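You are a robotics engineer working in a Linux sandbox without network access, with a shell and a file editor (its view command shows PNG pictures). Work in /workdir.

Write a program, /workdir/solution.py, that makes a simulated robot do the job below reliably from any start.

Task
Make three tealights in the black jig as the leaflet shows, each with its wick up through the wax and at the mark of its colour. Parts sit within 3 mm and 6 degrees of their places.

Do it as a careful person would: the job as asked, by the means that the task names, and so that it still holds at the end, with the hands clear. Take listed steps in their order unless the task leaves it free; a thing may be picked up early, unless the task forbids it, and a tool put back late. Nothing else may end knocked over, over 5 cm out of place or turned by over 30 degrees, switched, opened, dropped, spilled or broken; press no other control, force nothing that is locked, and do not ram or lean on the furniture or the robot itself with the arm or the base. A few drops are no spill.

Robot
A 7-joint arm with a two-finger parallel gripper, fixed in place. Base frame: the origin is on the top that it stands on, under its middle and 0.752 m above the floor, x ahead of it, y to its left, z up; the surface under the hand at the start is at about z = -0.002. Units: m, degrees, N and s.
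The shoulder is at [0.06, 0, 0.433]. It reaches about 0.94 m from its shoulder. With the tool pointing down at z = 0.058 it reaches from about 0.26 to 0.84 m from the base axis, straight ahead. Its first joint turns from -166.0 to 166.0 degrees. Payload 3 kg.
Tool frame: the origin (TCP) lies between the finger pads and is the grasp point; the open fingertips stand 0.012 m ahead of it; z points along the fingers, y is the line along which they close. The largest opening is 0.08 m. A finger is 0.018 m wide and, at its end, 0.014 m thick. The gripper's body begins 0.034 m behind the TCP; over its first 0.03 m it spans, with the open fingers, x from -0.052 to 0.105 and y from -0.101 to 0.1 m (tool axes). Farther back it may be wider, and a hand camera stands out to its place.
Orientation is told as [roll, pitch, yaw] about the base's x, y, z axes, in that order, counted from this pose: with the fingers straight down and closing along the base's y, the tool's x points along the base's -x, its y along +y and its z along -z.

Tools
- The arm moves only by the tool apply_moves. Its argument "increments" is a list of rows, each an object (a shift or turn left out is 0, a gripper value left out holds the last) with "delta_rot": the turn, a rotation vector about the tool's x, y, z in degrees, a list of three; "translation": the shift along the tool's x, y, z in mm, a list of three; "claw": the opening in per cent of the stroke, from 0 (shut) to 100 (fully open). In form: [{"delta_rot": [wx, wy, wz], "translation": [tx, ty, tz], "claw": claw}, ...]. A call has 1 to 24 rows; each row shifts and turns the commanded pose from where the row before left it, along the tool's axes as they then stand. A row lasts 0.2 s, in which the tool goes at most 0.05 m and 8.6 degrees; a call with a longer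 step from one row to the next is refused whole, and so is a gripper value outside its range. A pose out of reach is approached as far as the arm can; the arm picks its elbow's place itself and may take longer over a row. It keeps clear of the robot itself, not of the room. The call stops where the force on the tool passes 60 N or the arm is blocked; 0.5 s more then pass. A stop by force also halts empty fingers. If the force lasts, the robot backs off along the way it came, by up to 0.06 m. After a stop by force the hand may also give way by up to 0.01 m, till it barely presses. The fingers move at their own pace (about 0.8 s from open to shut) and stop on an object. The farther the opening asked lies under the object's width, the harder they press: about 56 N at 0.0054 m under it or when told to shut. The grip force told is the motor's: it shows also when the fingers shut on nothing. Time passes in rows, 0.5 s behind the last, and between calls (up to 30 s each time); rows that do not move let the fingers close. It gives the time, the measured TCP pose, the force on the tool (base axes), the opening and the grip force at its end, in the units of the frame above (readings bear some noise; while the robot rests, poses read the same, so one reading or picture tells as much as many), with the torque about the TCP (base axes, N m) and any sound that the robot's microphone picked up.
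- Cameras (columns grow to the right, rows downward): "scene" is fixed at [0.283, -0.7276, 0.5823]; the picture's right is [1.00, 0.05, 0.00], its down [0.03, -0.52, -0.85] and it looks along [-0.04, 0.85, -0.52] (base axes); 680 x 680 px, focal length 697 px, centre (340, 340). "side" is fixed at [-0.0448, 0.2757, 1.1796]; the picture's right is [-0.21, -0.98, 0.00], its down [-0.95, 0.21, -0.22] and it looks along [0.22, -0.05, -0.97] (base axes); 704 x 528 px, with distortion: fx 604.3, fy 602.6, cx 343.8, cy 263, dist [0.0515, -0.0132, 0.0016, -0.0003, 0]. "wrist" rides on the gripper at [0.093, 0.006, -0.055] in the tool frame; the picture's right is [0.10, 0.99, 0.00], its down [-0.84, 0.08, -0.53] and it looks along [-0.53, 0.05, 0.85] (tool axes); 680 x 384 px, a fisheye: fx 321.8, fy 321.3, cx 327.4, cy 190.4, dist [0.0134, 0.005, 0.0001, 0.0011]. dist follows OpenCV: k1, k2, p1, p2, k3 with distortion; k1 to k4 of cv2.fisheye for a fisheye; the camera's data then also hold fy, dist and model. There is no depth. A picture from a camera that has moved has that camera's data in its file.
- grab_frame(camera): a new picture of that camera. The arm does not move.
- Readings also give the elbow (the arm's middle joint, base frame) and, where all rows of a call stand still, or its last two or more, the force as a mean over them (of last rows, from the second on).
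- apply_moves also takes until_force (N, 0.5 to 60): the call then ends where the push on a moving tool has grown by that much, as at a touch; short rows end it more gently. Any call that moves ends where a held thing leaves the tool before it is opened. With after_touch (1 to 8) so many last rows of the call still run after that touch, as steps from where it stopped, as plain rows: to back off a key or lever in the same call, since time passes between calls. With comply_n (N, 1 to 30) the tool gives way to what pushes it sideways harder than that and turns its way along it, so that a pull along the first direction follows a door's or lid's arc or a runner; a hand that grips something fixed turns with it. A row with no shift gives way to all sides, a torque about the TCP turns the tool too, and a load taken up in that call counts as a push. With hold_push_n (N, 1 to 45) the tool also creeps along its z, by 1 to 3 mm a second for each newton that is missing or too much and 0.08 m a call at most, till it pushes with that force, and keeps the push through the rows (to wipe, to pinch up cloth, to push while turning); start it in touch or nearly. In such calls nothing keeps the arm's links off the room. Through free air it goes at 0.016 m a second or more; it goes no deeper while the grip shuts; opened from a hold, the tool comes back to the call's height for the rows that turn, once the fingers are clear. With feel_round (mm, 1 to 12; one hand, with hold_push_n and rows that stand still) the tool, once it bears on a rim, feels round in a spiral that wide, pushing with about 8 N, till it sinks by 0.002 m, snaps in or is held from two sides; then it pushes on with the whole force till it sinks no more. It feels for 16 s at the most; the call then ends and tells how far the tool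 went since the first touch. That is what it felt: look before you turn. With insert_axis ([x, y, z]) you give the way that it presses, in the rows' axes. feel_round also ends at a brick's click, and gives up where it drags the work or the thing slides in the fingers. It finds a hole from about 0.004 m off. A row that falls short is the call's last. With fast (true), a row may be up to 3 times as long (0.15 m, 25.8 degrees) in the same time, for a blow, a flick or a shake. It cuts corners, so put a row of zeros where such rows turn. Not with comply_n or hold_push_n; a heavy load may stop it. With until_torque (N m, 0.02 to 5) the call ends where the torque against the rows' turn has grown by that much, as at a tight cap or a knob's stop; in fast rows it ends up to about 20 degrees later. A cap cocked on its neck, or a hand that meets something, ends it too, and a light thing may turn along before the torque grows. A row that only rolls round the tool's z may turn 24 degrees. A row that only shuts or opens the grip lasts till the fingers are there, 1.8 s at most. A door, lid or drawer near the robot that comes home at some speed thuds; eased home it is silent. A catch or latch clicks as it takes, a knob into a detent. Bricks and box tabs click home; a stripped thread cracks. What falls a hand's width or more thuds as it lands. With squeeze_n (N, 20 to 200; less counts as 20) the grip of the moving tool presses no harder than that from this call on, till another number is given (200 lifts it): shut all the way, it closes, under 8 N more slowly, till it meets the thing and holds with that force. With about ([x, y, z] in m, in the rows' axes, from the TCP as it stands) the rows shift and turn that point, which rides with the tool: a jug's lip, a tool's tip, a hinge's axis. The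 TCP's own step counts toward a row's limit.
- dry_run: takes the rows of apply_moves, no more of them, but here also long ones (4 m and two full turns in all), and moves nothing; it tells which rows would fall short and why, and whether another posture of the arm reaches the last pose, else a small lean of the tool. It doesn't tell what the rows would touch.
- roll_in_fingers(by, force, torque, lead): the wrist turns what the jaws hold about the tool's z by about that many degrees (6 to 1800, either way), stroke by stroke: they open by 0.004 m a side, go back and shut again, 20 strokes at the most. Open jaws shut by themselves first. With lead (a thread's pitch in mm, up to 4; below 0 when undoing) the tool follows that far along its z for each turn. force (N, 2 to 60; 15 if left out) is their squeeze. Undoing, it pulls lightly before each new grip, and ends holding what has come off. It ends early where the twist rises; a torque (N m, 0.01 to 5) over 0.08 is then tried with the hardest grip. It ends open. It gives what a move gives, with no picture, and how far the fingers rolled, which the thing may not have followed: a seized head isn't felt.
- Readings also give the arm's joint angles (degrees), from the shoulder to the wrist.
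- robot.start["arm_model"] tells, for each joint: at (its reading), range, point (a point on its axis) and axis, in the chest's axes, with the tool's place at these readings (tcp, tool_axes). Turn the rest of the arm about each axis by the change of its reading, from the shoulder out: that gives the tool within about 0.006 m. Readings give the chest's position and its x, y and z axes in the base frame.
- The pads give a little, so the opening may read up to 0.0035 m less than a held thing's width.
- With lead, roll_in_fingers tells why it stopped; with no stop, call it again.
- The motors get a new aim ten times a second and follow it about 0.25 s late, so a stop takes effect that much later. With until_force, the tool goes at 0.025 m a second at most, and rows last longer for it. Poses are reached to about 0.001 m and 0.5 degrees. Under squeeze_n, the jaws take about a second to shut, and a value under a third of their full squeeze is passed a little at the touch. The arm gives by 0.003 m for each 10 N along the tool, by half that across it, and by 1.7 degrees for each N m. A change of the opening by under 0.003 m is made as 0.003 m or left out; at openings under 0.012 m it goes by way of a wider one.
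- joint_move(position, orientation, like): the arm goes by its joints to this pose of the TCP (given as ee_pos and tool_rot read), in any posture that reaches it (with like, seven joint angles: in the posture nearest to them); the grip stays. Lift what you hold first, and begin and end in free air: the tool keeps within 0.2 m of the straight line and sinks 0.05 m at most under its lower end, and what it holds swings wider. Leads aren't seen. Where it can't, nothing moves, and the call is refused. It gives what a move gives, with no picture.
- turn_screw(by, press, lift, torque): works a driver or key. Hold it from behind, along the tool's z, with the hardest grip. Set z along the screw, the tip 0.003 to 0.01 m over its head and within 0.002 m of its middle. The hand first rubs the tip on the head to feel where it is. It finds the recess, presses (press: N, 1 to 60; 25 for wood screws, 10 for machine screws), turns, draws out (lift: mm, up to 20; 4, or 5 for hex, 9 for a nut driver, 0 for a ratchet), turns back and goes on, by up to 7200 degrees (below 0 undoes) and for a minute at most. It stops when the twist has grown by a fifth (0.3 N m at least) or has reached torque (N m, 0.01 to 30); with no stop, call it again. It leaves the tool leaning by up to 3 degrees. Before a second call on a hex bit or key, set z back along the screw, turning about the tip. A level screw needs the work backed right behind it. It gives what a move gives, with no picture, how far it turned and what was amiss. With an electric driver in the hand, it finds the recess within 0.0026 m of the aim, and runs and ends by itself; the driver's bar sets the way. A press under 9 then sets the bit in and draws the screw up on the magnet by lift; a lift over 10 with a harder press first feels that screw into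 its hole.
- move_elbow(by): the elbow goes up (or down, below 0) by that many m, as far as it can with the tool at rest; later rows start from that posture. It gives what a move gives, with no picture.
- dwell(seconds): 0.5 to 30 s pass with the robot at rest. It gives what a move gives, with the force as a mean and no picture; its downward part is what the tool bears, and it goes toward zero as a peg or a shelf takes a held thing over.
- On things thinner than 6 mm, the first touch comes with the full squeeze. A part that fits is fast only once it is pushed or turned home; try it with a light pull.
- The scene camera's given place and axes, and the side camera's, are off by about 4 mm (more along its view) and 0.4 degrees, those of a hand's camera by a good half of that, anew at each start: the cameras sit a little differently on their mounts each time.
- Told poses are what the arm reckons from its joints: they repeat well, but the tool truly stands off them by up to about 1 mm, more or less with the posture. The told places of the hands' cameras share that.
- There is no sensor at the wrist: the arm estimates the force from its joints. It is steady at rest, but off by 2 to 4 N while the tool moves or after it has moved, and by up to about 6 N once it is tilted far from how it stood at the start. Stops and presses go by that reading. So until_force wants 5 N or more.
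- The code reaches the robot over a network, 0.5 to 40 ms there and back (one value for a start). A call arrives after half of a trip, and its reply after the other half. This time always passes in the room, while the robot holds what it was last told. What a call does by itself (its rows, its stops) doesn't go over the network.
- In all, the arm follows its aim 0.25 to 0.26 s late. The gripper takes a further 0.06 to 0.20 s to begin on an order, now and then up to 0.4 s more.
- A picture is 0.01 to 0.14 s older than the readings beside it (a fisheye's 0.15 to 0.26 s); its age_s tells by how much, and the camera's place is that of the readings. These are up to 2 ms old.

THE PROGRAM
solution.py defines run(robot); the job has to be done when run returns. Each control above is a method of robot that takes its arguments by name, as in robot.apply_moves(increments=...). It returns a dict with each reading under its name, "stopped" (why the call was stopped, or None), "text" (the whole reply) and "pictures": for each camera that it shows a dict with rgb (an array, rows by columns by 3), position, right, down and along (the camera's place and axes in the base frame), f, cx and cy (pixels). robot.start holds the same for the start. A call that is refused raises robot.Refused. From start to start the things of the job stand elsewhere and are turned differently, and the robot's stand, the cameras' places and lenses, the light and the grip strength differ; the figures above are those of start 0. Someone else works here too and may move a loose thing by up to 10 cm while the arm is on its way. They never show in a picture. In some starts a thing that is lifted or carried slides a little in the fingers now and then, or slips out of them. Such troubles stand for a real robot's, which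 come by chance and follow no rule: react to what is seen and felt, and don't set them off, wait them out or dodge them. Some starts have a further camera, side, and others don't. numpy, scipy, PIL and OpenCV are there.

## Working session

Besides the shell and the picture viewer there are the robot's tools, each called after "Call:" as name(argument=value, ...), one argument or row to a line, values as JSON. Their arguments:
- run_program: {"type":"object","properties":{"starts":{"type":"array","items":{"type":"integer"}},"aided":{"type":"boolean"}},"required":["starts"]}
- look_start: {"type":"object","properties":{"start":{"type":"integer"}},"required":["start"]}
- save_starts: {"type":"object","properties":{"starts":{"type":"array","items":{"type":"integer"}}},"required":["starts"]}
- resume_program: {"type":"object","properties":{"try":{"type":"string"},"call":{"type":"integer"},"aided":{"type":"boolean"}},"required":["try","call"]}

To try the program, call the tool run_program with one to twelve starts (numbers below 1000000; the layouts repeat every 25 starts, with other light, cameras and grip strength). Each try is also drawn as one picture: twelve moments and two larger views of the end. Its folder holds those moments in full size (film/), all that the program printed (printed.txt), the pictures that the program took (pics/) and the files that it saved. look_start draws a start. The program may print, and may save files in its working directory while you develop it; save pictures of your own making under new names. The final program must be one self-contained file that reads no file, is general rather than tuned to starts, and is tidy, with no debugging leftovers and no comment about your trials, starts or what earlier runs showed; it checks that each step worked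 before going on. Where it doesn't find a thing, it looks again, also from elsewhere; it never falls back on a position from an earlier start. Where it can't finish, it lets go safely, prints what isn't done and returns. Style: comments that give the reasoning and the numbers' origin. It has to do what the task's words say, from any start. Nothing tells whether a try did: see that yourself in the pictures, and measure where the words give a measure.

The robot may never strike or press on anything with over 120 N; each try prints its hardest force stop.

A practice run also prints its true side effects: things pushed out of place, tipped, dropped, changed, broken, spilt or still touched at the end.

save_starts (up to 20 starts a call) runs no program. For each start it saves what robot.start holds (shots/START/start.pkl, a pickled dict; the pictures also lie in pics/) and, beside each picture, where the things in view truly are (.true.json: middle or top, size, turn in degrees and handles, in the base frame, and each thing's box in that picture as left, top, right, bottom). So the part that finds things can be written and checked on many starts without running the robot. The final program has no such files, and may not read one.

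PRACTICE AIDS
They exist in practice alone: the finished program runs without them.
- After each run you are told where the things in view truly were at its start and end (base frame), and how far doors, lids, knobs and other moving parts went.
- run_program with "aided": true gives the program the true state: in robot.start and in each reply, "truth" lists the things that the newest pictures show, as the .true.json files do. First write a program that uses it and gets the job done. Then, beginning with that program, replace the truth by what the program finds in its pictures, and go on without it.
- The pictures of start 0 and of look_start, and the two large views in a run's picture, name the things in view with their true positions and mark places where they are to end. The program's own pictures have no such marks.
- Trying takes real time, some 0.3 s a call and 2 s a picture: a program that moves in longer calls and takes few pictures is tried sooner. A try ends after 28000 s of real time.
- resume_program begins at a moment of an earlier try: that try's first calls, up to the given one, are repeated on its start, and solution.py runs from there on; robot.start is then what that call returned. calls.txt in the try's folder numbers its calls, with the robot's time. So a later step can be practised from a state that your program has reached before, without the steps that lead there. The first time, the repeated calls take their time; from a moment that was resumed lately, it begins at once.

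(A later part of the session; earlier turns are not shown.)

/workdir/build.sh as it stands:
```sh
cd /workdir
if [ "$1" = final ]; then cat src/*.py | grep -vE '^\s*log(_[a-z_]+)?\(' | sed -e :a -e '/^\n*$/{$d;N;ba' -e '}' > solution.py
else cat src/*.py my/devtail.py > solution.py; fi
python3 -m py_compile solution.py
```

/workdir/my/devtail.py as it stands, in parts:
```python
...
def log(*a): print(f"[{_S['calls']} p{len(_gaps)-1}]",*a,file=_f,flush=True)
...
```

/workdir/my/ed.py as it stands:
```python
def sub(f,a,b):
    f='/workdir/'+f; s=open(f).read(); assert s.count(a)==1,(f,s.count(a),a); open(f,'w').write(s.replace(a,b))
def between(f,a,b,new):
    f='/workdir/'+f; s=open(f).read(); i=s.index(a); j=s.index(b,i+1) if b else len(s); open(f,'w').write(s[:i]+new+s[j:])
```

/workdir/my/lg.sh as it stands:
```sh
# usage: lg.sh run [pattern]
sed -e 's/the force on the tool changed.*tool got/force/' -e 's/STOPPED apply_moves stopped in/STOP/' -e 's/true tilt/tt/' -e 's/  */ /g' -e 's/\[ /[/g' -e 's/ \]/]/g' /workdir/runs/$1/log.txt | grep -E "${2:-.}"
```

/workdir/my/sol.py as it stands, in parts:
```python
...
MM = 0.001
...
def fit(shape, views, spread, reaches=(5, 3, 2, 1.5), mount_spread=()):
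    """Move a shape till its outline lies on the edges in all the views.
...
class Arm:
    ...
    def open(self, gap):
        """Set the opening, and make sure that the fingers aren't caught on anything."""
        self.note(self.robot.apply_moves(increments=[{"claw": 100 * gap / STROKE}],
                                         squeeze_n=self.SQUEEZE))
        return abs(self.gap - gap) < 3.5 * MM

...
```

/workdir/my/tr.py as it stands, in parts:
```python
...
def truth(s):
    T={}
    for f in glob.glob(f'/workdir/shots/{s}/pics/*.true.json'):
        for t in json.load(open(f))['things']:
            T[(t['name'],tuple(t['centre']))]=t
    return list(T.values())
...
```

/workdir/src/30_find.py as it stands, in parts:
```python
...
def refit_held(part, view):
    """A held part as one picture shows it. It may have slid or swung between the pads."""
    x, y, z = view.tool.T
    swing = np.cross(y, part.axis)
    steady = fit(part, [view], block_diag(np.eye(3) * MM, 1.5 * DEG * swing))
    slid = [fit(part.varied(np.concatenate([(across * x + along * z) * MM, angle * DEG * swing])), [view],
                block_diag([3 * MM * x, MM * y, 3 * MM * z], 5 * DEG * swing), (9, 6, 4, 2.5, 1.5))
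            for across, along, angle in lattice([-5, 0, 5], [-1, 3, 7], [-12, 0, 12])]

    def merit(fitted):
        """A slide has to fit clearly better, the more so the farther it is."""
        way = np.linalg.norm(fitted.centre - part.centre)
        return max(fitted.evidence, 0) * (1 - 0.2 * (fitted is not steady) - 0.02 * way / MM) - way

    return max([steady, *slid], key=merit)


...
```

Call:
run_program(
  starts=[212,213,214,215,216,217,218,219,220,221,222,223],
)

```text
start 212: the program ran to its end; ended at 670 s after 478 calls; force stops 0; side effects: none; picture: runs/029_start212/film.png
truly, at the start (base frame, m): wicking jig middle [0.321, 0.148, 0.011], turned 82.0 degrees; steel candle cup middle [0.194, 0.529, 0.022], turned 101.0 degrees; waxed wick middle [0.124, 0.382, 0.019], turned -112.0 degrees; red wax blank middle [0.433, -0.184, 0.021], turned -41.0 degrees; steel candle cup middle [0.234, 0.467, 0.022], turned -174.0 degrees; waxed wick middle [0.269, 0.386, 0.03], turned 55.0 degrees; yellow wax blank middle [0.249, -0.128, 0.021], turned 16.0 degrees; steel candle cup middle [0.363, 0.469, 0.022], turned -43.0 degrees; waxed wick middle [0.341, 0.374, 0.03], turned -83.0 degrees; green wax blank middle [0.443, -0.054, 0.021], turned -106.0 degrees; cup and wick board middle [0.281, 0.45, 0.004], turned -89.0 degrees; mould half middle [0.301, 0.712, 0.045], turned -102.0 degrees
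truly, at the end (base frame, m): wicking jig middle [0.321, 0.148, 0.011], turned 82.0 degrees; steel candle cup middle [0.313, 0.149, 0.026], turned 118.0 degrees; red wax blank middle [0.303, 0.078, 0.027], turned 154.0 degrees; steel candle cup middle [0.304, 0.078, 0.026], turned -41.0 degrees; waxed wick middle [0.313, 0.149, 0.036], turned 101.0 degrees; yellow wax blank middle [0.312, 0.149, 0.027], turned 60.0 degrees; steel candle cup middle [0.323, 0.22, 0.026], turned 75.0 degrees; waxed wick middle [0.304, 0.078, 0.036], turned -99.0 degrees; green wax blank middle [0.323, 0.22, 0.027], turned 24.0 degrees; yellow t-shirt middle [0.563, 0.256, 0.044], its own corners (two of the hem, then the upper outer ends) [[0.463, 0.291, 0.0], [0.495, 0.275, 0.0], [0.469, 0.21, 0.029], [0.469, 0.224, 0.002]], the middle of its top edge [0.623, 0.238, 0.077], 12% lying open
Pocket 3: the wax slipped out of the fingers.
Pocket 3: the wax has been moved.
All three tealights are made.

start 213: the program ran to its end; ended at 581 s after 422 calls; force stops 0; side effects: none; picture: runs/029_start213/film.png
truly, at the start (base frame, m): wicking jig middle [0.467, 0.112, 0.005], turned 90.0 degrees; steel candle cup middle [0.632, 0.384, 0.004], turned -64.0 degrees; waxed wick middle [0.565, 0.303, 0.012], turned 178.0 degrees; red wax blank middle [0.764, 0.121, 0.013], turned -8.0 degrees; steel candle cup middle [0.257, -0.056, 0.015], turned 19.0 degrees; waxed wick middle [0.769, 0.251, 0.023], turned -59.0 degrees; yellow wax blank middle [0.353, -0.22, 0.013], turned 176.0 degrees; steel candle cup middle [0.787, 0.351, 0.015], turned 21.0 degrees; waxed wick middle [0.697, 0.174, 0.023], turned 55.0 degrees; green wax blank middle [0.352, -0.064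, 0.013], turned -107.0 degrees
truly, at the end (base frame, m): wicking jig middle [0.467, 0.112, 0.005], turned 90.0 degrees; steel candle cup middle [0.458, 0.185, 0.02], turned -18.0 degrees; waxed wick middle [0.459, 0.111, 0.029], turned -15.0 degrees; red wax blank middle [0.458, 0.038, 0.021], turned -4.0 degrees; steel candle cup middle [0.458, 0.038, 0.02], turned 67.0 degrees; waxed wick middle [0.459, 0.038, 0.029], turned 14.0 degrees; yellow wax blank middle [0.458, 0.111, 0.021], turned 26.0 degrees; steel candle cup middle [0.458, 0.111, 0.02], turned -172.0 degrees; waxed wick middle [0.457, 0.186, 0.029], turned 83.0 degrees; green wax blank middle [0.457, 0.185, 0.021], turned 89.0 degrees; mould half middle [0.65, 0.05, 0.044], turned -18.0 degrees; wax blank board middle [0.307, -0.102, -0.003], turned -133.0 degrees
All three tealights are made.

start 214: the program ran to its end; ended at 621 s after 447 calls; force stops 0; side effects: none; picture: runs/029_start214/film.png
truly, at the start (base frame, m): wicking jig middle [0.258, 0.126, 0.007], turned 154.0 degrees; steel candle cup middle [0.264, 0.36, 0.017], turned -9.0 degrees; waxed wick middle [0.188, 0.371, 0.014], turned -87.0 degrees; red wax blank middle [0.434, 0.5, 0.016], turned -55.0 degrees; steel candle cup middle [0.171, -0.204, 0.017], turned -97.0 degrees; waxed wick middle [0.382, 0.436, 0.026], turned 127.0 degrees; yellow wax blank middle [0.26, -0.097, 0.016], turned -17.0 degrees; steel candle cup middle [0.338, -0.213, 0.017], turned -49.0 degrees; waxed wick middle [0.416, 0.309, 0.026], turned -142.0 degrees; green wax blank middle [0.339, 0.463, 0.016], turned -2.0 degrees; cup and wick board middle [0.34, 0.406, -0.001], turned -91.0 degrees; mould half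 middle [0.628, 0.356, 0.044], turned 46.0 degrees; yellow t-shirt middle [0.58, 0.133, 0.039], its own corners (two of the hem, then the upper outer ends) [[0.488, 0.186, -0.005], [0.516, 0.165, -0.005], [0.479, 0.105, 0.024], [0.482, 0.118, -0.003]], the middle of its top edge [0.635, 0.105, 0.072], 12% lying open; mould half middle [0.068, 0.554, 0.044], turned 61.0 degrees
truly, at the end (base frame, m): wicking jig middle [0.257, 0.126, 0.007], turned 154.0 degrees; steel candle cup middle [0.187, 0.15, 0.022], turned -70.0 degrees; waxed wick middle [0.186, 0.15, 0.032], turned -158.0 degrees; red wax blank middle [0.32, 0.087, 0.023], turned 34.0 degrees; steel candle cup middle [0.254, 0.118, 0.022], turned -8.0 degrees; waxed wick middle [0.255, 0.119, 0.032], turned 126.0 degrees; yellow wax blank middle [0.254, 0.119, 0.023], turned 58.0 degrees; steel candle cup middle [0.32, 0.087, 0.022], turned 133.0 degrees; waxed wick middle [0.319, 0.088, 0.032], turned 53.0 degrees; green wax blank middle [0.186, 0.151, 0.023], turned -48.0 degrees; yellow t-shirt middle [0.58, 0.133, 0.039], its own corners (two of the hem, then the upper outer ends) [[0.488, 0.186, -0.005], [0.516, 0.165, -0.005], [0.479, 0.105, 0.024], [0.482, 0.118, -0.003]], the middle of its top edge [0.635, 0.105, 0.072], 12% lying open; cup and wick board middle [0.34, 0.406, -0.001], turned -91.0 degrees; mould half middle [0.628, 0.356, 0.044], turned 46.0 degrees
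All three tealights are made.

start 215: the program ran to its end; ended at 677 s after 496 calls; force stops 0; side effects: none; picture: runs/029_start215/film.png
truly, at the start (base frame, m): wicking jig middle [0.33, 0.473, 0.009], turned -178.0 degrees; steel candle cup middle [0.239, 0.106, 0.019], turned 101.0 degrees; waxed wick middle [0.199, 0.574, 0.027], turned 90.0 degrees; red wax blank middle [0.34, 0.228, 0.018], turned 112.0 degrees; steel candle cup middle [0.275, 0.585, 0.019], turned 172.0 degrees; waxed wick middle [0.29, 0.781, 0.027], turned 99.0 degrees; yellow wax blank middle [0.298, 0.264, 0.018], turned 123.0 degrees; steel candle cup middle [0.365, 0.555, 0.019], turned 100.0 degrees; waxed wick middle [0.433, 0.613, 0.027], turned -33.0 degrees; green wax blank middle [0.192, 0.779, 0.018], turned 123.0 degrees; cup and wick board middle [0.306, 0.684, 0.003], turned -91.0 degrees
truly, at the end (base frame, m): wicking jig middle [0.329, 0.473, 0.009], turned -178.0 degrees; steel candle cup middle [0.396, 0.468, 0.023], turned -128.0 degrees; waxed wick middle [0.263, 0.463, 0.032], turned -30.0 degrees; red wax blank middle [0.396, 0.468, 0.024], turned -8.0 degrees; steel candle cup middle [0.263, 0.463, 0.023], turned 7.0 degrees; waxed wick middle [0.33, 0.465, 0.032], turned 84.0 degrees; yellow wax blank middle [0.33, 0.465, 0.024], turned -43.0 degrees; steel candle cup middle [0.33, 0.465, 0.023], turned -107.0 degrees; waxed wick middle [0.396, 0.468, 0.032], turned -151.0 degrees; green wax blank middle [0.263, 0.463, 0.024], turned 92.0 degrees; wax blank board middle [0.299, 0.156, 0.003], turned -94.0 degrees
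All three tealights are made.

start 216: the program ran to its end; ended at 531 s after 410 calls; force stops 0; side effects: none; picture: runs/029_start216/film.png
truly, at the start (base frame, m): wicking jig middle [0.183, -0.221, 0.008], turned 133.0 degrees; steel candle cup middle [0.352, 0.06, 0.019], turned -81.0 degrees; waxed wick middle [0.27, 0.063, 0.016], turned 82.0 degrees; red wax blank middle [-0.082, -0.312, 0.017], turned -169.0 degrees; steel candle cup middle [0.146, -0.337, 0.019], turned 102.0 degrees; waxed wick middle [0.477, 0.039, 0.026], turned -158.0 degrees; yellow wax blank middle [0.562, -0.042, 0.017], turned -77.0 degrees; steel candle cup middle [0.404, -0.049, 0.019], turned -87.0 degrees; waxed wick middle [0.428, -0.132, 0.026], turned -87.0 degrees; green wax blank middle [-0.06, -0.445, 0.017], turned -112.0 degrees; yellow t-shirt middle [0.461, -0.347, 0.042], its own corners (two of the hem, then the upper outer ends) [[0.425, -0.247, -0.002], [0.433, -0.282, -0.002], [0.366, -0.303, 0.027], [0.377, -0.295, 0.0]], the middle of its top edge [0.485, -0.405, 0.075], 12% lying open; cup and wick board middle [0.459, -0.015, 0.002], turned -139.0 degrees; tealight leaflet middle [0.136, -0.623, 0.129], turned -135.0 degrees; wax blank board middle [-0.007, -0.348, 0.002], turned -130.0 degrees
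truly, at the end (base frame, m): wicking jig middle [0.183, -0.221, 0.008], turned 133.0 degrees; steel candle cup middle [0.131, -0.177, 0.023], turned -170.0 degrees; waxed wick middle [0.131, -0.177, 0.032], turned 37.0 degrees; red wax blank middle [0.224, -0.275, 0.023], turned 103.0 degrees; steel candle cup middle [0.224, -0.276, 0.023], turned 102.0 degrees; waxed wick middle [0.225, -0.276, 0.032], turned 96.0 degrees; yellow wax blank middle [0.178, -0.226, 0.023], turned -150.0 degrees; steel candle cup middle [0.178, -0.226, 0.023], turned -157.0 degrees; waxed wick middle [0.178, -0.226, 0.032], turned -136.0 degrees; green wax blank middle [0.13, -0.177, 0.023], turned -89.0 degrees; yellow t-shirt middle [0.461, -0.347, 0.042], its own corners (two of the hem, then the upper outer ends) [[0.425, -0.247, -0.002], [0.433, -0.282, -0.002], [0.366, -0.303, 0.027], [0.377, -0.295, 0.0]], the middle of its top edge [0.485, -0.405, 0.075], 12% lying open; tealight leaflet middle [0.136, -0.623, 0.129], turned -135.0 degrees; wax blank board middle [-0.007, -0.348, 0.002], turned -130.0 degrees
All three tealights are made.

start 217: the program ran to its end; ended at 507 s after 400 calls; force stops 0; side effects: none; picture: runs/029_start217/film.png
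truly, at the start (base frame, m): wicking jig middle [0.26, 0.33, 0.007], turned 3.0 degrees; steel candle cup middle [0.18, 0.71, 0.018], turned -50.0 degrees; waxed wick middle [0.115, 0.549, 0.014], turned -88.0 degrees; red wax blank middle [0.384, 0.583, 0.016], turned -16.0 degrees; steel candle cup middle [0.365, 0.71, 0.018], turned 127.0 degrees; waxed wick middle [0.25, 0.665, 0.025], turned -166.0 degrees; yellow wax blank middle [0.365, 0.054, 0.016], turned -11.0 degrees; steel candle cup middle [0.244, 0.175, 0.018], turned -175.0 degrees; waxed wick middle [0.274, 0.592, 0.025], turned 9.0 degrees; green wax blank middle [0.274, 0.01, 0.016], turned -12.0 degrees; mould half middle [-0.011, 0.75, 0.041], turned 57.0 degrees
truly, at the end (base frame, m): wicking jig middle [0.26, 0.33, 0.007], turned 3.0 degrees; steel candle cup middle [0.326, 0.341, 0.021], turned 175.0 degrees; waxed wick middle [0.325, 0.341, 0.03], turned -129.0 degrees; red wax blank middle [0.194, 0.334, 0.022], turned 104.0 degrees; steel candle cup middle [0.26, 0.338, 0.021], turned 20.0 degrees; waxed wick middle [0.194, 0.334, 0.03], turned -60.0 degrees; yellow wax blank middle [0.259, 0.338, 0.022], turned -27.0 degrees; steel candle cup middle [0.193, 0.334, 0.021], turned -100.0 degrees; waxed wick middle [0.26, 0.339, 0.03], turned 84.0 degrees; green wax blank middle [0.326, 0.341, 0.022], turned 32.0 degrees; wax blank board middle [0.303, 0.069, 0.001], turned -87.0 degrees
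All three tealights are made.

start 218: the program ran to its end; ended at 594 s after 458 calls; force stops 0; side effects: none; picture: runs/029_start218/film.png
truly, at the start (base frame, m): wicking jig middle [0.289, 0.388, 0.009], turned -31.0 degrees; steel candle cup middle [0.328, 0.083, 0.02], turned -48.0 degrees; waxed wick middle [0.126, 0.539, 0.016], turned 153.0 degrees; red wax blank middle [0.226, 0.178, 0.018], turned 161.0 degrees; steel candle cup middle [0.236, 0.598, 0.02], turned 119.0 degrees; waxed wick middle [0.265, 0.636, 0.027], turned 69.0 degrees; yellow wax blank middle [0.282, 0.753, 0.018], turned -31.0 degrees; steel candle cup middle [0.428, 0.566, 0.02], turned -90.0 degrees; waxed wick middle [0.358, 0.586, 0.027], turned -167.0 degrees; green wax blank middle [0.279, -0.042, 0.018], turned 75.0 degrees
truly, at the end (base frame, m): wicking jig middle [0.289, 0.388, 0.009], turned -31.0 degrees; steel candle cup middle [0.293, 0.395, 0.023], turned -8.0 degrees; waxed wick middle [0.352, 0.36, 0.032], turned 92.0 degrees; red wax blank middle [0.234, 0.429, 0.024], turned -158.0 degrees; steel candle cup middle [0.234, 0.429, 0.023], turned -113.0 degrees; waxed wick middle [0.234, 0.429, 0.032], turned 59.0 degrees; yellow wax blank middle [0.293, 0.395, 0.024], turned -49.0 degrees; steel candle cup middle [0.352, 0.36, 0.023], turned -68.0 degrees; waxed wick middle [0.293, 0.396, 0.032], turned 162.0 degrees; green wax blank middle [0.352, 0.36, 0.024], turned 119.0 degrees; wax blank board middle [0.308, 0.051, 0.002], turned -94.0 degrees
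Pocket 2: the wick slipped out of the fingers.
Pocket 2: the fingers missed the wax.
All three tealights are made.

start 219: the program ran to its end; ended at 557 s after 425 calls; force stops 0; side effects: none; picture: runs/029_start219/film.png
truly, at the start (base frame, m): wicking jig middle [0.496, 0.156, 0.005], turned -36.0 degrees; steel candle cup middle [0.573, 0.473, 0.004], turned 168.0 degrees; waxed wick middle [0.278, 0.015, 0.023], turned 83.0 degrees; red wax blank middle [0.69, 0.451, 0.014], turned -135.0 degrees; steel candle cup middle [0.723, 0.204, 0.015], turned 59.0 degrees; waxed wick middle [0.394, -0.012, 0.023], turned -129.0 degrees; yellow wax blank middle [0.755, 0.35, 0.014], turned -175.0 degrees; steel candle cup middle [0.432, -0.04, 0.015], turned -36.0 degrees; waxed wick middle [0.756, 0.234, 0.023], turned 72.0 degrees; green wax blank middle [0.663, 0.31, 0.014], turned -63.0 degrees; mould half middle [0.434, 0.591, 0.042], turned 111.0 degrees; wax blank board middle [0.677, 0.329, -0.002], turned -142.0 degrees
truly, at the end (base frame, m): wicking jig middle [0.496, 0.155, 0.005], turned -36.0 degrees; steel candle cup middle [0.555, 0.122, 0.019], turned 19.0 degrees; waxed wick middle [0.447, 0.201, 0.028], turned 158.0 degrees; red wax blank middle [0.447, 0.201, 0.02], turned 150.0 degrees; steel candle cup middle [0.447, 0.201, 0.019], turned 15.0 degrees; waxed wick middle [0.502, 0.162, 0.028], turned -82.0 degrees; yellow wax blank middle [0.501, 0.162, 0.02], turned 49.0 degrees; steel candle cup middle [0.501, 0.162, 0.019], turned 11.0 degrees; waxed wick middle [0.555, 0.122, 0.028], turned -46.0 degrees; green wax blank middle [0.556, 0.122, 0.02], turned 159.0 degrees; cup and wick board middle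 [0.333, -0.033, -0.002], turned -131.0 degrees
All three tealights are made.

start 220: the program ran to its end; ended at 627 s after 461 calls; force stops 0; side effects: none; picture: runs/029_start220/film.png
truly, at the start (base frame, m): wicking jig middle [0.299, 0.349, 0.002], turned 3.0 degrees; steel candle cup middle [0.215, 0.019, 0.012], turned 99.0 degrees; waxed wick middle [0.101, 0.548, 0.009], turned -40.0 degrees; red wax blank middle [0.352, 0.774, 0.011], turned 98.0 degrees; steel candle cup middle [0.34, 0.573, 0.002], turned -167.0 degrees; waxed wick middle [0.23, 0.767, 0.02], turned 125.0 degrees; yellow wax blank middle [0.171, 0.718, 0.011], turned 56.0 degrees; steel candle cup middle [0.361, 0.135, 0.012], turned -160.0 degrees; waxed wick middle [0.282, 0.706, 0.02], turned -69.0 degrees; green wax blank middle [0.211, 0.197, 0.011], turned 69.0 degrees; cup and wick board middle [0.218, 0.72, -0.004], turned -108.0 degrees
truly, at the end (base frame, m): wicking jig middle [0.299, 0.349, 0.002], turned 3.0 degrees; steel candle cup middle [0.299, 0.356, 0.016], turned 109.0 degrees; red wax blank middle [0.234, 0.353, 0.017], turned -37.0 degrees; steel candle cup middle [0.365, 0.359, 0.016], turned -149.0 degrees; waxed wick middle [0.234, 0.354, 0.025], turned 19.0 degrees; yellow wax blank middle [0.299, 0.356, 0.017], turned 71.0 degrees; steel candle cup middle [0.234, 0.353, 0.016], turned -55.0 degrees; waxed wick middle [0.365, 0.359, 0.025], turned 159.0 degrees; green wax blank middle [0.365, 0.359, 0.017], turned -100.0 degrees; wax blank board middle [0.262, 0.106, -0.004], turned -88.0 degrees; yellow t-shirt middle [0.519, 0.465, 0.036], its own corners (two of the hem, then the upper outer ends) [[0.42, 0.503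, -0.008], [0.451, 0.486, -0.008], [0.423, 0.422, 0.021], [0.424, 0.435, -0.006]], the middle of its top edge [0.578, 0.446, 0.069], 12% lying open; tealight leaflet middle [0.531, 0.085, 0.123], turned -88.0 degrees
Pocket 2: the cup has been moved.
All three tealights are made.

start 221: the program ran to its end; ended at 614 s after 455 calls; force stops 0; side effects: none; picture: runs/029_start221/film.png
truly, at the start (base frame, m): wicking jig middle [0.394, 0.358, 0.008], turned -28.0 degrees; steel candle cup middle [0.287, 0.549, 0.017], turned 92.0 degrees; waxed wick middle [0.215, 0.672, -0.001], turned 86.0 degrees; red wax blank middle [0.337, 0.227, 0.016], turned 56.0 degrees; steel candle cup middle [0.288, 0.247, 0.017], turned 20.0 degrees; waxed wick middle [0.365, 0.633, 0.026], turned 56.0 degrees; yellow wax blank middle [0.406, 0.727, 0.016], turned 32.0 degrees; steel candle cup middle [0.46, 0.719, 0.017], turned 155.0 degrees; waxed wick middle [0.446, 0.548, 0.026], turned 161.0 degrees; green wax blank middle [0.403, 0.174, 0.016], turned -141.0 degrees; wax blank board middle [0.317, 0.122, 0.0], turned -101.0 degrees; tealight leaflet middle [0.594, 0.071, 0.127], turned -95.0 degrees; yellow t-shirt middle [0.637, 0.412, 0.04], its own corners (two of the hem, then the upper outer ends) [[0.545, 0.464, -0.004], [0.574, 0.443, -0.004], [0.536, 0.383, 0.025], [0.539, 0.397, -0.002]], the middle of its top edge [0.693, 0.384, 0.073], 12% lying open; cup and wick board middle [0.398, 0.646, 0.0], turned -103.0 degrees
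truly, at the end (base frame, m): wicking jig middle [0.394, 0.358, 0.008], turned -27.0 degrees; steel candle cup middle [0.333, 0.399, 0.023], turned 168.0 degrees; waxed wick middle [0.463, 0.331, 0.032], turned -44.0 degrees; red wax blank middle [0.333, 0.399, 0.024], turned 109.0 degrees; steel candle cup middle [0.398, 0.365, 0.023], turned 51.0 degrees; waxed wick middle [0.398, 0.365, 0.032], turned 147.0 degrees; yellow wax blank middle [0.398, 0.365, 0.024], turned -145.0 degrees; steel candle cup middle [0.463, 0.332, 0.023], turned 148.0 degrees; waxed wick middle [0.333, 0.399, 0.032], turned -51.0 degrees; green wax blank middle [0.463, 0.331, 0.024], turned 107.0 degrees; wax blank board middle [0.317, 0.122, 0.0], turned -101.0 degrees; tealight leaflet middle [0.594, 0.071, 0.127], turned -95.0 degrees
All three tealights are made.

start 222: the program ran to its end; ended at 579 s after 437 calls; force stops 0; side effects: none; picture: runs/029_start222/film.png
truly, at the start (base frame, m): wicking jig middle [0.344, 0.22, 0.011], turned -147.0 degrees; steel candle cup middle [0.452, 0.362, 0.021], turned 68.0 degrees; waxed wick middle [0.208, 0.458, 0.018], turned -42.0 degrees; red wax blank middle [0.313, 0.372, 0.02], turned 150.0 degrees; steel candle cup middle [0.366, -0.063, 0.021], turned -63.0 degrees; waxed wick middle [0.404, 0.541, 0.029], turned -9.0 degrees; yellow wax blank middle [0.492, 0.575, 0.02], turned -86.0 degrees; steel candle cup middle [0.261, -0.078, 0.021], turned 117.0 degrees; waxed wick middle [0.443, 0.507, 0.029], turned 9.0 degrees; green wax blank middle [0.273, 0.012, 0.02], turned -17.0 degrees; cup and wick board middle [0.394, 0.469, 0.005], turned -91.0 degrees
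truly, at the end (base frame, m): wicking jig middle [0.344, 0.22, 0.011], turned -147.0 degrees; steel candle cup middle [0.402, 0.249, 0.024], turned -33.0 degrees; waxed wick middle [0.294, 0.178, 0.033], turned 110.0 degrees; red wax blank middle [0.402, 0.249, 0.025], turned 107.0 degrees; steel candle cup middle [0.293, 0.178, 0.024], turned 10.0 degrees; waxed wick middle [0.347, 0.214, 0.033], turned -158.0 degrees; yellow wax blank middle [0.347, 0.214, 0.025], turned -116.0 degrees; steel candle cup middle [0.347, 0.214, 0.024], turned 132.0 degrees; waxed wick middle [0.402, 0.249, 0.033], turned 39.0 degrees; green wax blank middle [0.293, 0.178, 0.025], turned 43.0 degrees; yellow t-shirt middle [0.619, 0.217, 0.045], its own corners (two of the hem, then the upper outer ends) [[0.527, 0.27, 0.001], [0.556, 0.248, 0.001], [0.518, 0.189, 0.03], [0.521, 0.202, 0.003]], the middle of its top edge [0.674, 0.189, 0.078], 12% lying open; cup and wick board middle [0.394, 0.469, 0.005], turned -91.0 degrees
All three tealights are made.

start 223: the program ran to its end; ended at 583 s after 418 calls; force stops 0; side effects: none; picture: runs/029_start223/film.png
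truly, at the start (base frame, m): wicking jig middle [0.322, -0.108, 0.009], turned 118.0 degrees; steel candle cup middle [0.174, -0.249, 0.019], turned 8.0 degrees; waxed wick middle [0.32, 0.173, 0.027], turned -84.0 degrees; red wax blank middle [0.552, 0.204, 0.018], turned 165.0 degrees; steel candle cup middle [0.028, -0.331, 0.019], turned 96.0 degrees; waxed wick middle [0.431, 0.176, 0.027], turned 175.0 degrees; yellow wax blank middle [0.438, 0.27, 0.018], turned -91.0 degrees; steel candle cup middle [0.573, 0.151, 0.019], turned -152.0 degrees; waxed wick middle [0.548, -0.01, 0.016], turned -24.0 degrees; green wax blank middle [0.059, -0.215, 0.018], turned -110.0 degrees; tealight leaflet middle [0.254, -0.546, 0.13], turned -130.0 degrees; yellow t-shirt middle [0.527, -0.232, 0.043], its own corners (two of the hem, then the upper outer ends) [[0.48, -0.137, -0.001], [0.492, -0.171, -0.001], [0.427, -0.199, 0.028], [0.437, -0.189, 0.001]], the middle of its top edge [0.557, -0.287, 0.076], 12% lying open; wax blank board middle [0.094, -0.322, 0.003], turned -135.0 degrees
truly, at the end (base frame, m): wicking jig middle [0.321, -0.108, 0.009], turned 118.0 degrees; steel candle cup middle [0.315, -0.112, 0.023], turned 66.0 degrees; waxed wick middle [0.284, -0.054, 0.032], turned -128.0 degrees; red wax blank middle [0.346, -0.17, 0.024], turned 120.0 degrees; steel candle cup middle [0.284, -0.054, 0.023], turned 174.0 degrees; waxed wick middle [0.315, -0.112, 0.032], turned -49.0 degrees; yellow wax blank middle [0.315, -0.112, 0.024], turned -138.0 degrees; steel candle cup middle [0.346, -0.17, 0.023], turned 72.0 degrees; waxed wick middle [0.346, -0.17, 0.032], turned -53.0 degrees; green wax blank middle [0.284, -0.054, 0.024], turned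 -33.0 degrees; yellow t-shirt middle [0.527, -0.232, 0.043], its own corners (two of the hem, then the upper outer ends) [[0.48, -0.137, -0.001], [0.492, -0.171, -0.001], [0.427, -0.199, 0.028], [0.437, -0.189, 0.001]], the middle of its top edge [0.557, -0.287, 0.076], 12% lying open
All three tealights are made.
```

```bash
cd /workdir && for r in 029_start215 029_start218 029_start212 024_start123; do echo "## $r"; sh my/lg.sh $r 'advance|TROUBLE|REFUSED|stage|SOUND|False|bad jig' | cut -c1-110 | awk '{printf "%s | ",$0}'; echo; done
```

```text
## 029_start215
[85 p39] == advance cup 0 | [124 p49] == advance cup 1 | [158 p59] == advance cup 2 | [190 p69] == advance wick 0 | [225 p79] == advance wick 1 | [258 p89] == advance wick 2 | [295 p101] stage pose [289.1 506.5 85.6] [120. 65. -0.] [91. 67. -17. 75. -23. 92. -32.] cost 0.41 | [310 p104] == advance wick 2 | [343 p114] == advance wax 0 | [380 p124] == advance wax 1 | [407 p131] down 11.0 [0.1 0.1 8.3] False | [417 p134] down 11.1 [-0.4 0.5 8.6] False | [437 p140] == advance wax 2 | 
## 029_start218
[86 p39] == advance cup 0 | [119 p49] == advance cup 1 | [151 p59] == advance cup 2 | [187 p69] == advance wick 0 | [220 p79] == advance wick 1 | [235 p84] TROUBLE the wick slipped out of the fingers | [241 p87] == advance wick 1 | [272 p97] == advance wick 2 | [294 p104] down 0.0 [0. 0.5 1.9] False | [304 p107] == advance wax 0 | [335 p117] == advance wax 1 | [349 p121] TROUBLE the fingers missed the wax | [349 p121] == advance wax 1 | [399 p138] == advance wax 2 | 
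## 029_start212
[84 p39] == advance cup 0 | [118 p49] == advance cup 1 | [143 p56] down 0.0 [0.1 0.3 0.6] False | [152 p59] == advance cup 2 | [177 p66] down 0.0 [0.5 -0.2 7.6] False | [186 p69] == advance wick 0 | [210 p76] down 0.0 [-0.1 0. 1.] False | [219 p79] == advance wick 1 | [244 p86] down 0.0 [0.8 0.3 1.1] False | [253 p89] == advance wick 2 | [276 p96] down 0.0 [0.5 0.5 1.2] False | [285 p99] == advance wax 0 | [325 p109] == advance wax 1 | [359 p119] == advance wax 2 | [375 p124] TROUBLE the wax slipped out of the fingers | [382 p127] == advance wax 2 | [404 p131] TROUBLE the wax has been moved | [404 p131] == advance wax 2 | 
## 024_start123
[73 p32] bad jig 0.43679389608220354 | [155 p69] == advance cup 0 | [181 p76] down 0.0 [-0.3 -0.2 1.7] False | [192 p79] == advance cup 1 | [225 p89] == advance cup 2 | [242 p94] REFUSED joint_move it found no way there; nothing moved {'position': [0.20867289857545349, -0.070453 | [243 p94] REFUSED joint_move it found no way there; nothing moved {'position': [0.20867289857545349, -0.070453 | [252 p96] down 0.0 [-0.4 -0.2 4.6] False | [264 p99] == advance wick 0 | [301 p109] == advance wick 1 | [320 p115] stage pose [260.9 -142.2 111.4] [-30. 25. 0.] [-32. 15. -2. 164. -3. 27. -1.] cost 0.23 | [332 p118] == advance wick 1 | [348 p124] stage pose [261. -142.3 111.8] [-30. 25. 0.] [-32. 15. -2. 164. -3. 27. -1.] cost 0.33 | [360 p127] == advance wick 1 | [376 p133] stage pose [259.3 -143.1 114.2] [-30. 25. 0.] [-33. 14. -2. 164. -3. 27. -2.] cost 0.13 | [388 p136] == advance wick 1 | [419 p146] == advance wick 2 | [448 p153] down 0.0 [0.5 -0.6 0.5] False | [461 p156] == advance wax 0 | [497 p166] == advance wax 1 | [531 p176] == advance wax 2 | 
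```

View /workdir/runs/029_start212/film.png

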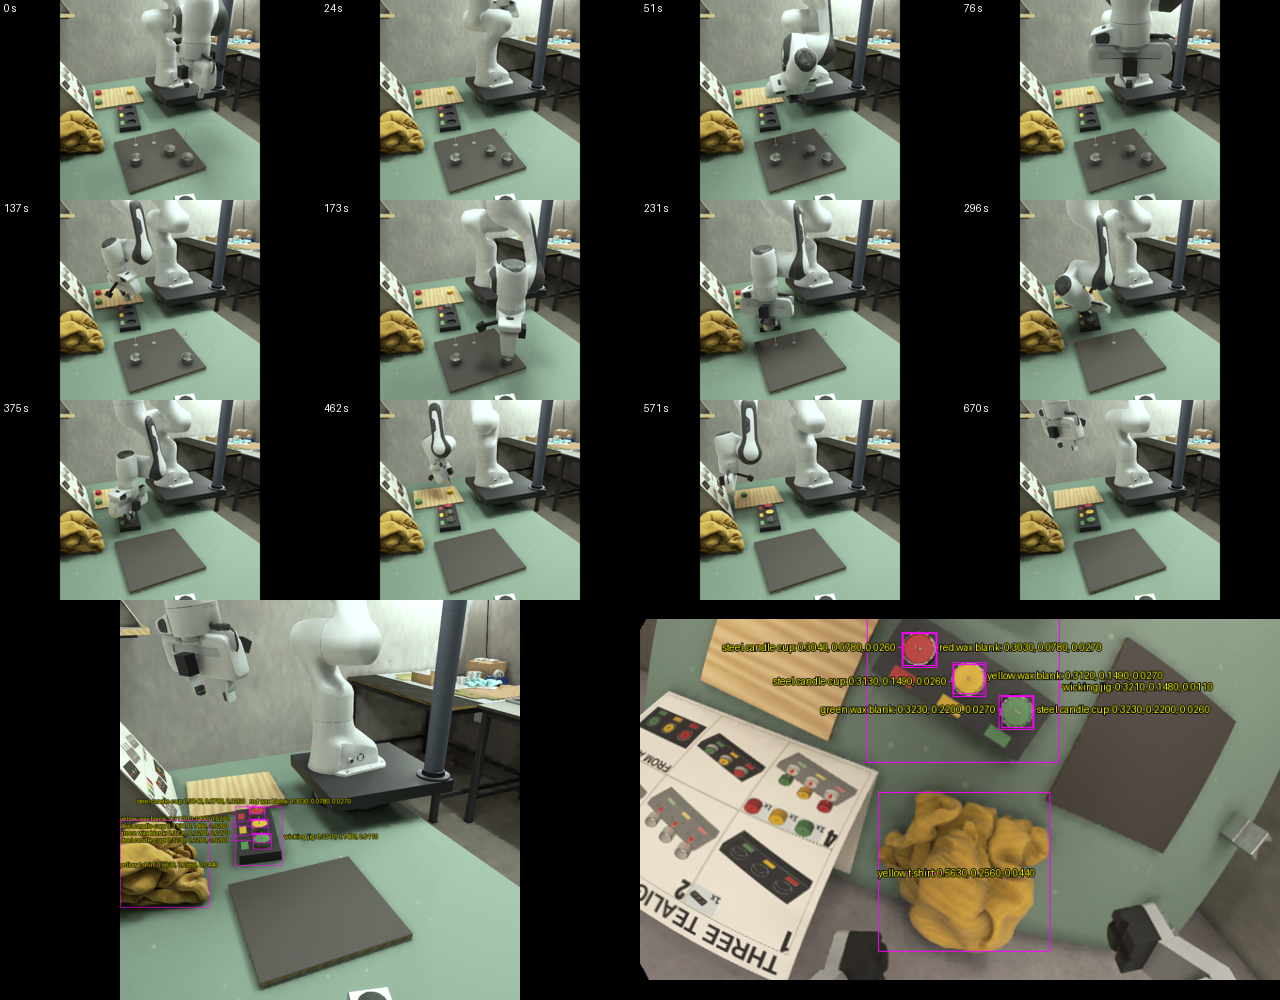

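```bash
cd /workdir && sh my/lg.sh 029_start215 | awk '/advance wax 1/{f=1} /advance wax 2/{f=0} f' | grep -v ' b[0-9]* ' | cut -c1-150; sh my/lg.sh 029_start215 'check 1' | head -3;  sh my/lg.sh 024_start123 | awk '/advance wick 1/{f=1} /advance wick 2/{f=0} f' | grep -E 'held|insert' | cut -c1-150
```

```text
[380 p124] == advance wax 1
[390 p127] update [297.5 264.2 16.8] 0.14 [125, 126, 127]
[390 p127] grip yellow wax [297.5 264. 16.9] tilt 0.0 m0.85 ev87 
[390 p127] grip pose [298. 264.4 76.5] [45. 7.5 -0.] [47. 27. 1. 154. 1. 7. 2.] cost 0.06
[393 p128] pre yellow wax [298.1 264.3 17.1] tilt 0.0 m0.80 ev78 
[396 p128] gap 33.300000000000004 34.370249635569024 [0.7 0.4 -0.6]
[398 p129] held moved [-0.3 0.5 -0.1] -0.3 yellow wax [298.1 264.7 62.5] tilt 0.2 m0.79 ev54 
[398 p129] insert pose [329.1 464.8 89.6] [-120. 7.8 0.] [60. 37. 0. 130. 0. 5. -180.] cost 0.20
[401 p130] held moved [-0. 0. -0.] 0.2 yellow wax [330. 465.6 75.4] tilt 0.4 m0.80 ev55 
[401 p130] sight jig [0.2 -0.6 0.4] 0.88
[401 p130] sight cup [-0.3 0.1 0.] 0.72
[403 p131] sight jig [-0.2 0.6 0.5] 0.87
[403 p131] sight cup [-0.3 0.2 0.] 0.77
[404 p131] down 41.1 [0.2 -0.1 -0.1] True
[405 p131] down 38.1 [-0.1 -0.3 -0.7] True
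[406 p131] down 21.4 [-0.1 -0.2 0.1] True
[407 p131] STOP row 6: force [-0.4, 0.8, -1.6]
[407 p131] down 11.0 [0.1 0.1 8.3] False
[409 p132] held moved [0.1 -0. -0.] 0.2 yellow wax [329.6 465.6 75.8] tilt 0.2 m0.78 ev53 
[409 p132] insert pose [329.2 464.8 89.5] [-120. 7.5 0.] [60. 37. 0. 130. 0. 6. -180.] cost 0.20
[411 p133] held moved [0. 0. -0.] 0.0 yellow wax [329.6 465.9 75.8] tilt 0.3 m0.78 ev53 
[411 p133] sight jig [1.1 -0.7 0.3] 0.84
[411 p133] sight cup [-0.3 -0. 0.] 0.72
[413 p134] sight jig [0.1 -0.3 0.3] 0.89
[413 p134] sight cup [-0.4 0.1 0.] 0.78
[414 p134] down 41.2 [-0. -0.2 -0.6] True
[415 p134] down 38.2 [-0.1 -0.2 -0.2] True
[416 p134] down 21.4 [-0.8 0.1 -0.3] True
[417 p134] STOP row 5: force [-0.5, 2.1, -1.1]
[417 p134] down 11.1 [-0.4 0.5 8.6] False
[419 p135] held moved [0. -0. -0.] 0.1 yellow wax [330.6 466.1 75.7] tilt 0.2 m0.80 ev55 
[419 p135] insert pose [329.2 464.9 89.5] [-120. 7.3 0.] [60. 37. 0. 130. 0. 6. -180.] cost 0.20
[421 p136] held moved [0. -0. 0.] -0.0 yellow wax [330.7 466.1 75.5] tilt 0.2 m0.80 ev55 
[421 p136] sight jig [0.5 -0.3 0.4] 0.88
[421 p136] sight cup [-0.4 0.1 0.] 0.78
[423 p137] sight jig [0.4 0. 1.] 0.88
[423 p137] sight cup [-0.4 0. 0.] 0.8
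[424 p137] down 41.1 [-0.1 -0.7 0.3] True
[425 p137] down 38.1 [-0.4 -0.2 -0.2] True
[426 p137] down 21.4 [-0.1 0.5 -0.3] True
[427 p137] down 11.1 [0.4 -0.9 -0.6] True
[437 p140] check 1 off [-0. -0.1 1.1] cup [329.7 464.4 23.4] tilt 2.0 m0.79 ev68 
[437 p140] check 1 off [-0.4 0.7 1.2] wick [329.7 464.9 32.1] tilt 0.3 m0.78 ev13 
[437 p140] check 1 off [-0.2 -0.1 0.2] yellow wax [329.9 464.1 23.5] tilt 0.6 m0.80 ev47 
[158 p59] check 1 off [0.3 0.2 0.3] cup [330. 465.2 23.1] tilt 0.1 m0.86 ev76 
[258 p89] check 1 off [0.4 0.2 0.5] cup [329.7 465.1 22.9] tilt 0.1 m0.89 ev80 
[258 p89] check 1 off [-0.2 0.7 -0.2] wick [329.5 465.7 30.8] tilt 0.2 m0.68 ev17 
[317 p114] held moved [0. -0. 0.] 0.0 wick [319.7 172.3 73.2] tilt 0.1 m0.79 ev7 
[317 p114] insert pose [218.7 -125.4 103.5] [-45. 37.4 -0.] [-42. 19. 2. 162. 4. 37. 1.] cost 0.68
[320 p115] held moved [0.5 1.4 6.7] 13.5 wick [214.4 -118.5 77.6] tilt 13.6 m0.66 ev15 
[346 p123] held moved [0.1 -0. 0.1] 0.1 wick [265.7 -145.7 84.7] tilt 0.2 m0.77 ev6 
[346 p123] insert pose [218.4 -125.6 103.8] [-45. 37.4 -0.] [-42. 19. 2. 162. 4. 37. 1.] cost 0.61
[348 p124] held moved [1.9 0.9 7.2] 10.3 wick [212.6 -118.5 78.] tilt 10.5 m0.71 ev18 
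[374 p132] held moved [-0.1 0. -0.1] -0.1 wick [267.7 -144.9 85.5] tilt 0.1 m0.74 ev5 
[374 p132] insert pose [217.7 -126.1 104.1] [-45. 37.6 0.] [-42. 19. 2. 162. 4. 37. 1.] cost 0.54
[376 p133] held moved [-0.1 1.9 9.1] 11.9 wick [213.5 -118.6 75.] tilt 12.0 m0.65 ev16 
[402 p141] held moved [-0. 0.2 0.] -0.0 wick [267.8 -146.8 85.] tilt 0.2 m0.76 ev12 
[402 p141] insert pose [218.2 -125.3 104.1] [-45. 30. 0.] [-43. 16. 3. 167. 4. 27. 1.] cost 0.84
[404 p142] held moved [-0.1 0. -0.] -0.1 wick [216.6 -122.9 81.8] tilt 0.3 m0.33 ev2 
```

```bash
cd /workdir/my && cat > t29.py <<'EOF'
import glob,re,numpy as np
np.set_printoptions(precision=2,suppress=True,linewidth=200)
vec=lambda s:[np.array(x.split(),float) for x in re.findall(r'\[([-\d. ]+)\]',s)]
D={k:[] for k in('cup','wick','wax')}
for f in sorted(glob.glob('/workdir/runs/0[12]*/log.txt')):
    if f.split('/')[3]<'017' or f.split('/')[3][:3] in('026','027','028'): continue
    cups={};kind=None;ins=None
    for l in open(f):
        if '== advance' in l: kind,slot=l.split()[-2:]; ins=None; n=0; ok=True; hm=np.zeros(3)
        elif 'insert pose' in l: v=vec(l); ins=v[1]; n+=1
        elif 'held moved' in l and kind: hm=hm+vec(l)[0]
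        elif 'sight jig' in l: sj=vec(l)[0]
        elif '] down ' in l: err=vec(l)[0]; ok=err[2]<2.5
        elif '] check' in l:
            s=l.split()[3]; v=vec(l); k=[k for k in D if ' '+k+' ' in l][0]
            if k=='cup': push=v[1]-cups.get(s,v[1]); cups[s]=v[1]
            if ins is not None and s==slot and k==kind and n==1 and ok and np.linalg.norm(v[0])<3:
                a=np.radians(ins[0]); X=-np.array([np.cos(a),np.sin(a),0]); Y=np.array([-np.sin(a),np.cos(a),0])
                D[k].append([ins[1],v[0]@X,v[0]@Y,push@X,push@Y,err@X,err@Y,sj@X,sj@Y,sj[2],*hm]); ins=None
for k,d in D.items():
    d=np.array(d); print(k,'lean offx offy pushx pushy errx erry sjx sjy sjz hx hy hz')
    for lo,hi in((-60,-4),(-4,4),(4,20),(20,60)):
        e=d[(d[:,0]>lo)&(d[:,0]<=hi)]; print(len(e),e.mean(0),'\n    sd',e.std(0))
    y=d[:,1]+d[:,3]; A=np.c_[np.ones(len(d)),d[:,[5,7,9,10,12]]]; c=np.linalg.lstsq(A,y,rcond=None)[0]; print('x ~ 1,errx,sjx,sjz,hx,hz',c,y.std(),(y-A@c).std())
    y=d[:,2]+d[:,4]; A=np.c_[np.ones(len(d)),d[:,[6,8,11]]]; c=np.linalg.lstsq(A,y,rcond=None)[0]; print('y ~ 1,erry,sjy,hy',c,y.std(),(y-A@c).std())
EOF
python3 t29.py
```

```text
cup lean offx offy pushx pushy errx erry sjx sjy sjz hx hy hz
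36 [-19.69   0.1    0.06  -0.     0.02  -0.09   0.09   0.06   0.21  -0.03   0.25   0.15  -0.3 ] 
    sd [7.34 0.29 0.25 0.07 0.08 0.37 0.32 0.61 0.47 0.49 0.66 0.25 0.97]
92 [-0.05  0.03  0.01  0.01 -0.    0.    0.02  0.01  0.11  0.14 -0.32  0.13  0.37] 
    sd [0.52 0.29 0.24 0.1  0.07 0.36 0.33 0.44 0.42 0.39 0.51 0.28 1.02]
46 [ 9.3  -0.07 -0.01  0.    0.   -0.   -0.08 -0.13  0.12 -0.   -0.16  0.    0.53] 
    sd [3.1  0.31 0.26 0.   0.   0.37 0.27 0.39 0.5  0.49 0.54 0.34 1.53]
22 [28.73 -0.05 -0.    0.    0.    0.17  0.1  -0.2   0.07  0.19  0.29  0.14 -0.34] 
    sd [6.31 0.25 0.26 0.   0.   0.34 0.34 0.5  0.36 0.46 0.61 0.22 0.52]
x ~ 1,errx,sjx,sjz,hx,hz [ 0.03  0.21  0.18  0.1   0.01 -0.05] 0.3160896344725118 0.28658711373832996
y ~ 1,erry,sjy,hy [ 0.    0.49  0.21 -0.2 ] 0.26379304175706025 0.18675026987027485
wick lean offx offy pushx pushy errx erry sjx sjy sjz hx hy hz
29 [-21.07   0.42   0.17  -0.07  -0.01   0.18  -0.02   0.01   0.19   0.09   0.17   0.13   0.06] 
    sd [11.77  0.62  0.42  0.4   0.35  0.42  0.3   0.58  0.57  0.43  0.42  0.21  0.47]
113 [ 0.19 -0.06  0.01 -0.01 -0.06  0.07 -0.04  0.02  0.08  0.19  0.09  0.08 -0.11] 
    sd [0.27 0.62 0.55 0.34 0.4  0.47 0.49 0.5  0.52 0.41 0.27 0.25 0.25]
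46 [ 8.92 -0.18 -0.11 -0.12 -0.06 -0.15 -0.02 -0.02  0.14  0.06  0.13  0.07 -0.02] 
    sd [2.79 0.57 0.45 0.41 0.36 0.49 0.4  0.46 0.42 0.43 0.33 0.28 0.65]
24 [31.47 -0.06 -0.15  0.18 -0.08 -0.34 -0.11 -0.05  0.23  0.17  0.35  0.56  4.54] 
    sd [7.18 0.43 0.32 0.27 0.58 0.34 0.32 0.44 0.37 0.2  1.35 0.53 4.24]
x ~ 1,errx,sjx,sjz,hx,hz [-0.05  0.7   0.24  0.02 -0.06  0.04] 0.7375935010511886 0.64067817469569
y ~ 1,erry,sjy,hy [-0.02  0.75  0.08 -0.16] 0.6021538336525359 0.5057260290843921
wax lean offx offy pushx pushy errx erry sjx sjy sjz hx hy hz
28 [-22.02   0.02   0.09  -0.08  -0.01   0.01   0.01   0.02   0.28   0.07   0.24   0.15  -0.31] 
    sd [7.24 0.49 0.39 0.59 0.52 0.34 0.35 0.6  0.53 0.47 0.48 0.23 0.46]
72 [ 0.25  0.13 -0.04  0.13  0.   -0.06 -0.07 -0.08  0.12  0.02 -0.5   0.1   0.28] 
    sd [0.46 0.46 0.33 0.57 0.52 0.33 0.39 0.52 0.5  0.36 0.54 0.24 0.51]
43 [ 9.75  0.13 -0.01  0.13 -0.03 -0.09 -0.04  0.04  0.25  0.1  -0.73  0.17  0.58] 
    sd [3.48 0.55 0.41 0.58 0.55 0.43 0.39 0.58 0.59 0.35 0.42 0.25 0.39]
28 [26.17  0.15  0.04  0.14 -0.06 -0.11 -0.02 -0.15 -0.05  0.14  0.03  0.06 -0.18] 
    sd [4.1  0.36 0.31 0.52 0.53 0.38 0.31 0.49 0.37 0.43 0.44 0.31 0.37]
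x ~ 1,errx,sjx,sjz,hx,hz [ 0.16  0.16 -0.06 -0.06 -0.3  -0.21] 0.684738328052099 0.6683011867228774
y ~ 1,erry,sjy,hy [-0.01  0.12 -0.    0.03] 0.583614272868055 0.5819020285082472
```

```bash
cd /workdir/my && cat > e1.py <<'EOF'
from ed import *
sub('src/30_find.py','''    slid = [fit(part.varied''','''    if part.evidence < 13 * MM:
        return steady  # so little of it shows past the fingers that other edges would fit better
    slid = [fit(part.varied''')
EOF
python3 e1.py; sh ../build.sh; cat tr.py; ls ../shots | tr '\n' ' '
```

```text
import json,glob,pickle,numpy as np
def truth(s):
    T={}
    for f in glob.glob(f'/workdir/shots/{s}/pics/*.true.json'):
        for t in json.load(open(f))['things']:
            T[(t['name'],tuple(t['centre']))]=t
    return list(T.values())
def start(s): return pickle.load(open(f'/workdir/shots/{s}/start.pkl','rb'))
0 1 10 11 12 13 14 15 16 17 18 19 2 20 21 22 23 24 25 26 27 28 29 3 30 31 32 33 34 35 36 37 38 39 4 5 6 7 8 9 
```

Call:
save_starts(
  starts=[66,91,116,141,1016,52341,731566,999991],
)

```text
shots/66: start.pkl, pics/000_scene.true.json, pics/000_wrist.true.json, pics/000_side.true.json
shots/91: start.pkl, pics/000_scene.true.json, pics/000_wrist.true.json, pics/000_side.true.json
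shots/116: start.pkl, pics/000_scene.true.json, pics/000_wrist.true.json, pics/000_side.true.json
shots/141: start.pkl, pics/000_scene.true.json, pics/000_wrist.true.json, pics/000_side.true.json
shots/1016: start.pkl, pics/000_scene.true.json, pics/000_wrist.true.json, pics/000_side.true.json
shots/52341: start.pkl, pics/000_scene.true.json, pics/000_wrist.true.json, pics/000_side.true.json
shots/731566: start.pkl, pics/000_scene.true.json, pics/000_wrist.true.json, pics/000_side.true.json
shots/999991: start.pkl, pics/000_scene.true.json, pics/000_wrist.true.json, pics/000_side.true.json
```

```bash
cd /workdir/my && python3 -c "
import tr,numpy as np
for s in [16,41,66,91,116,141,1016,52341,731566,999991]:
    print(s,' '.join(t['name'].split()[-2][:3]+t['name'].split()[0][:1]+str([round(c*1000) for c in t['centre']]).replace(' ','') for t in sorted(tr.truth(s),key=lambda t:(t['name'],t['centre'][0])) if 'board' not in t['name']))
"
```

```text
16 waxg[-60,-445,17] waxr[-82,-312,17] cans[146,-337,19] cans[352,60,19] cans[404,-49,19] teat[136,-623,129] waxw[270,63,16] waxw[428,-132,26] waxw[477,39,26] wicw[183,-221,8] yely[461,-347,42] waxy[562,-42,17]
41 
66 waxg[-60,-445,17] waxr[-82,-312,17] cans[146,-337,19] cans[352,60,19] cans[404,-49,19] teat[136,-623,129] waxw[270,63,16] waxw[428,-132,26] waxw[477,39,26] wicw[183,-221,8] yely[461,-347,42] waxy[562,-42,17]
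91 waxg[-60,-445,17] moum[766,-130,47] waxr[-82,-312,17] cans[146,-337,19] cans[352,60,19] cans[404,-49,19] waxw[270,63,16] waxw[428,-132,26] waxw[477,39,26] wicw[183,-221,8] yely[461,-347,42] waxy[562,-42,17]
116 waxg[-60,-445,17] moum[766,-130,47] waxr[-82,-312,17] cans[146,-337,19] cans[352,60,19] cans[404,-49,19] waxw[270,63,16] waxw[428,-132,26] waxw[477,39,26] wicw[183,-221,8] yely[461,-347,42] waxy[562,-42,17]
141 waxg[-60,-445,17] waxr[-82,-312,17] cans[146,-337,19] cans[352,60,19] cans[404,-49,19] waxw[270,63,16] waxw[428,-132,26] waxw[477,39,26] wicw[183,-221,8] yely[461,-347,42] waxy[562,-42,17]
1016 waxg[-60,-445,17] moum[766,-130,47] waxr[-82,-312,17] cans[146,-337,19] cans[352,60,19] cans[404,-49,19] waxw[270,63,16] waxw[428,-132,26] waxw[477,39,26] wicw[183,-221,8] yely[461,-347,42] waxy[562,-42,17]
52341 waxg[-60,-445,17] moum[766,-130,47] waxr[-82,-312,17] cans[146,-337,19] cans[352,60,19] cans[404,-49,19] waxw[270,63,16] waxw[428,-132,26] waxw[477,39,26] wicw[183,-221,8] yely[461,-347,42] waxy[562,-42,17]
731566 waxg[-59,-445,17] moum[766,-130,47] waxr[-82,-312,17] cans[146,-337,19] cans[352,60,19] cans[404,-49,19] waxw[270,64,16] waxw[428,-132,26] waxw[477,39,26] wicw[183,-221,8] yely[461,-347,42] waxy[562,-42,17]
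999991 waxg[-60,-445,17] moum[-122,-572,47] waxr[-82,-312,17] cans[146,-337,19] cans[352,60,19] cans[404,-49,19] teat[136,-623,129] waxw[270,63,16] waxw[428,-132,26] waxw[477,39,26] wicw[183,-221,8] yely[461,-347,42] waxy[562,-42,17]
```

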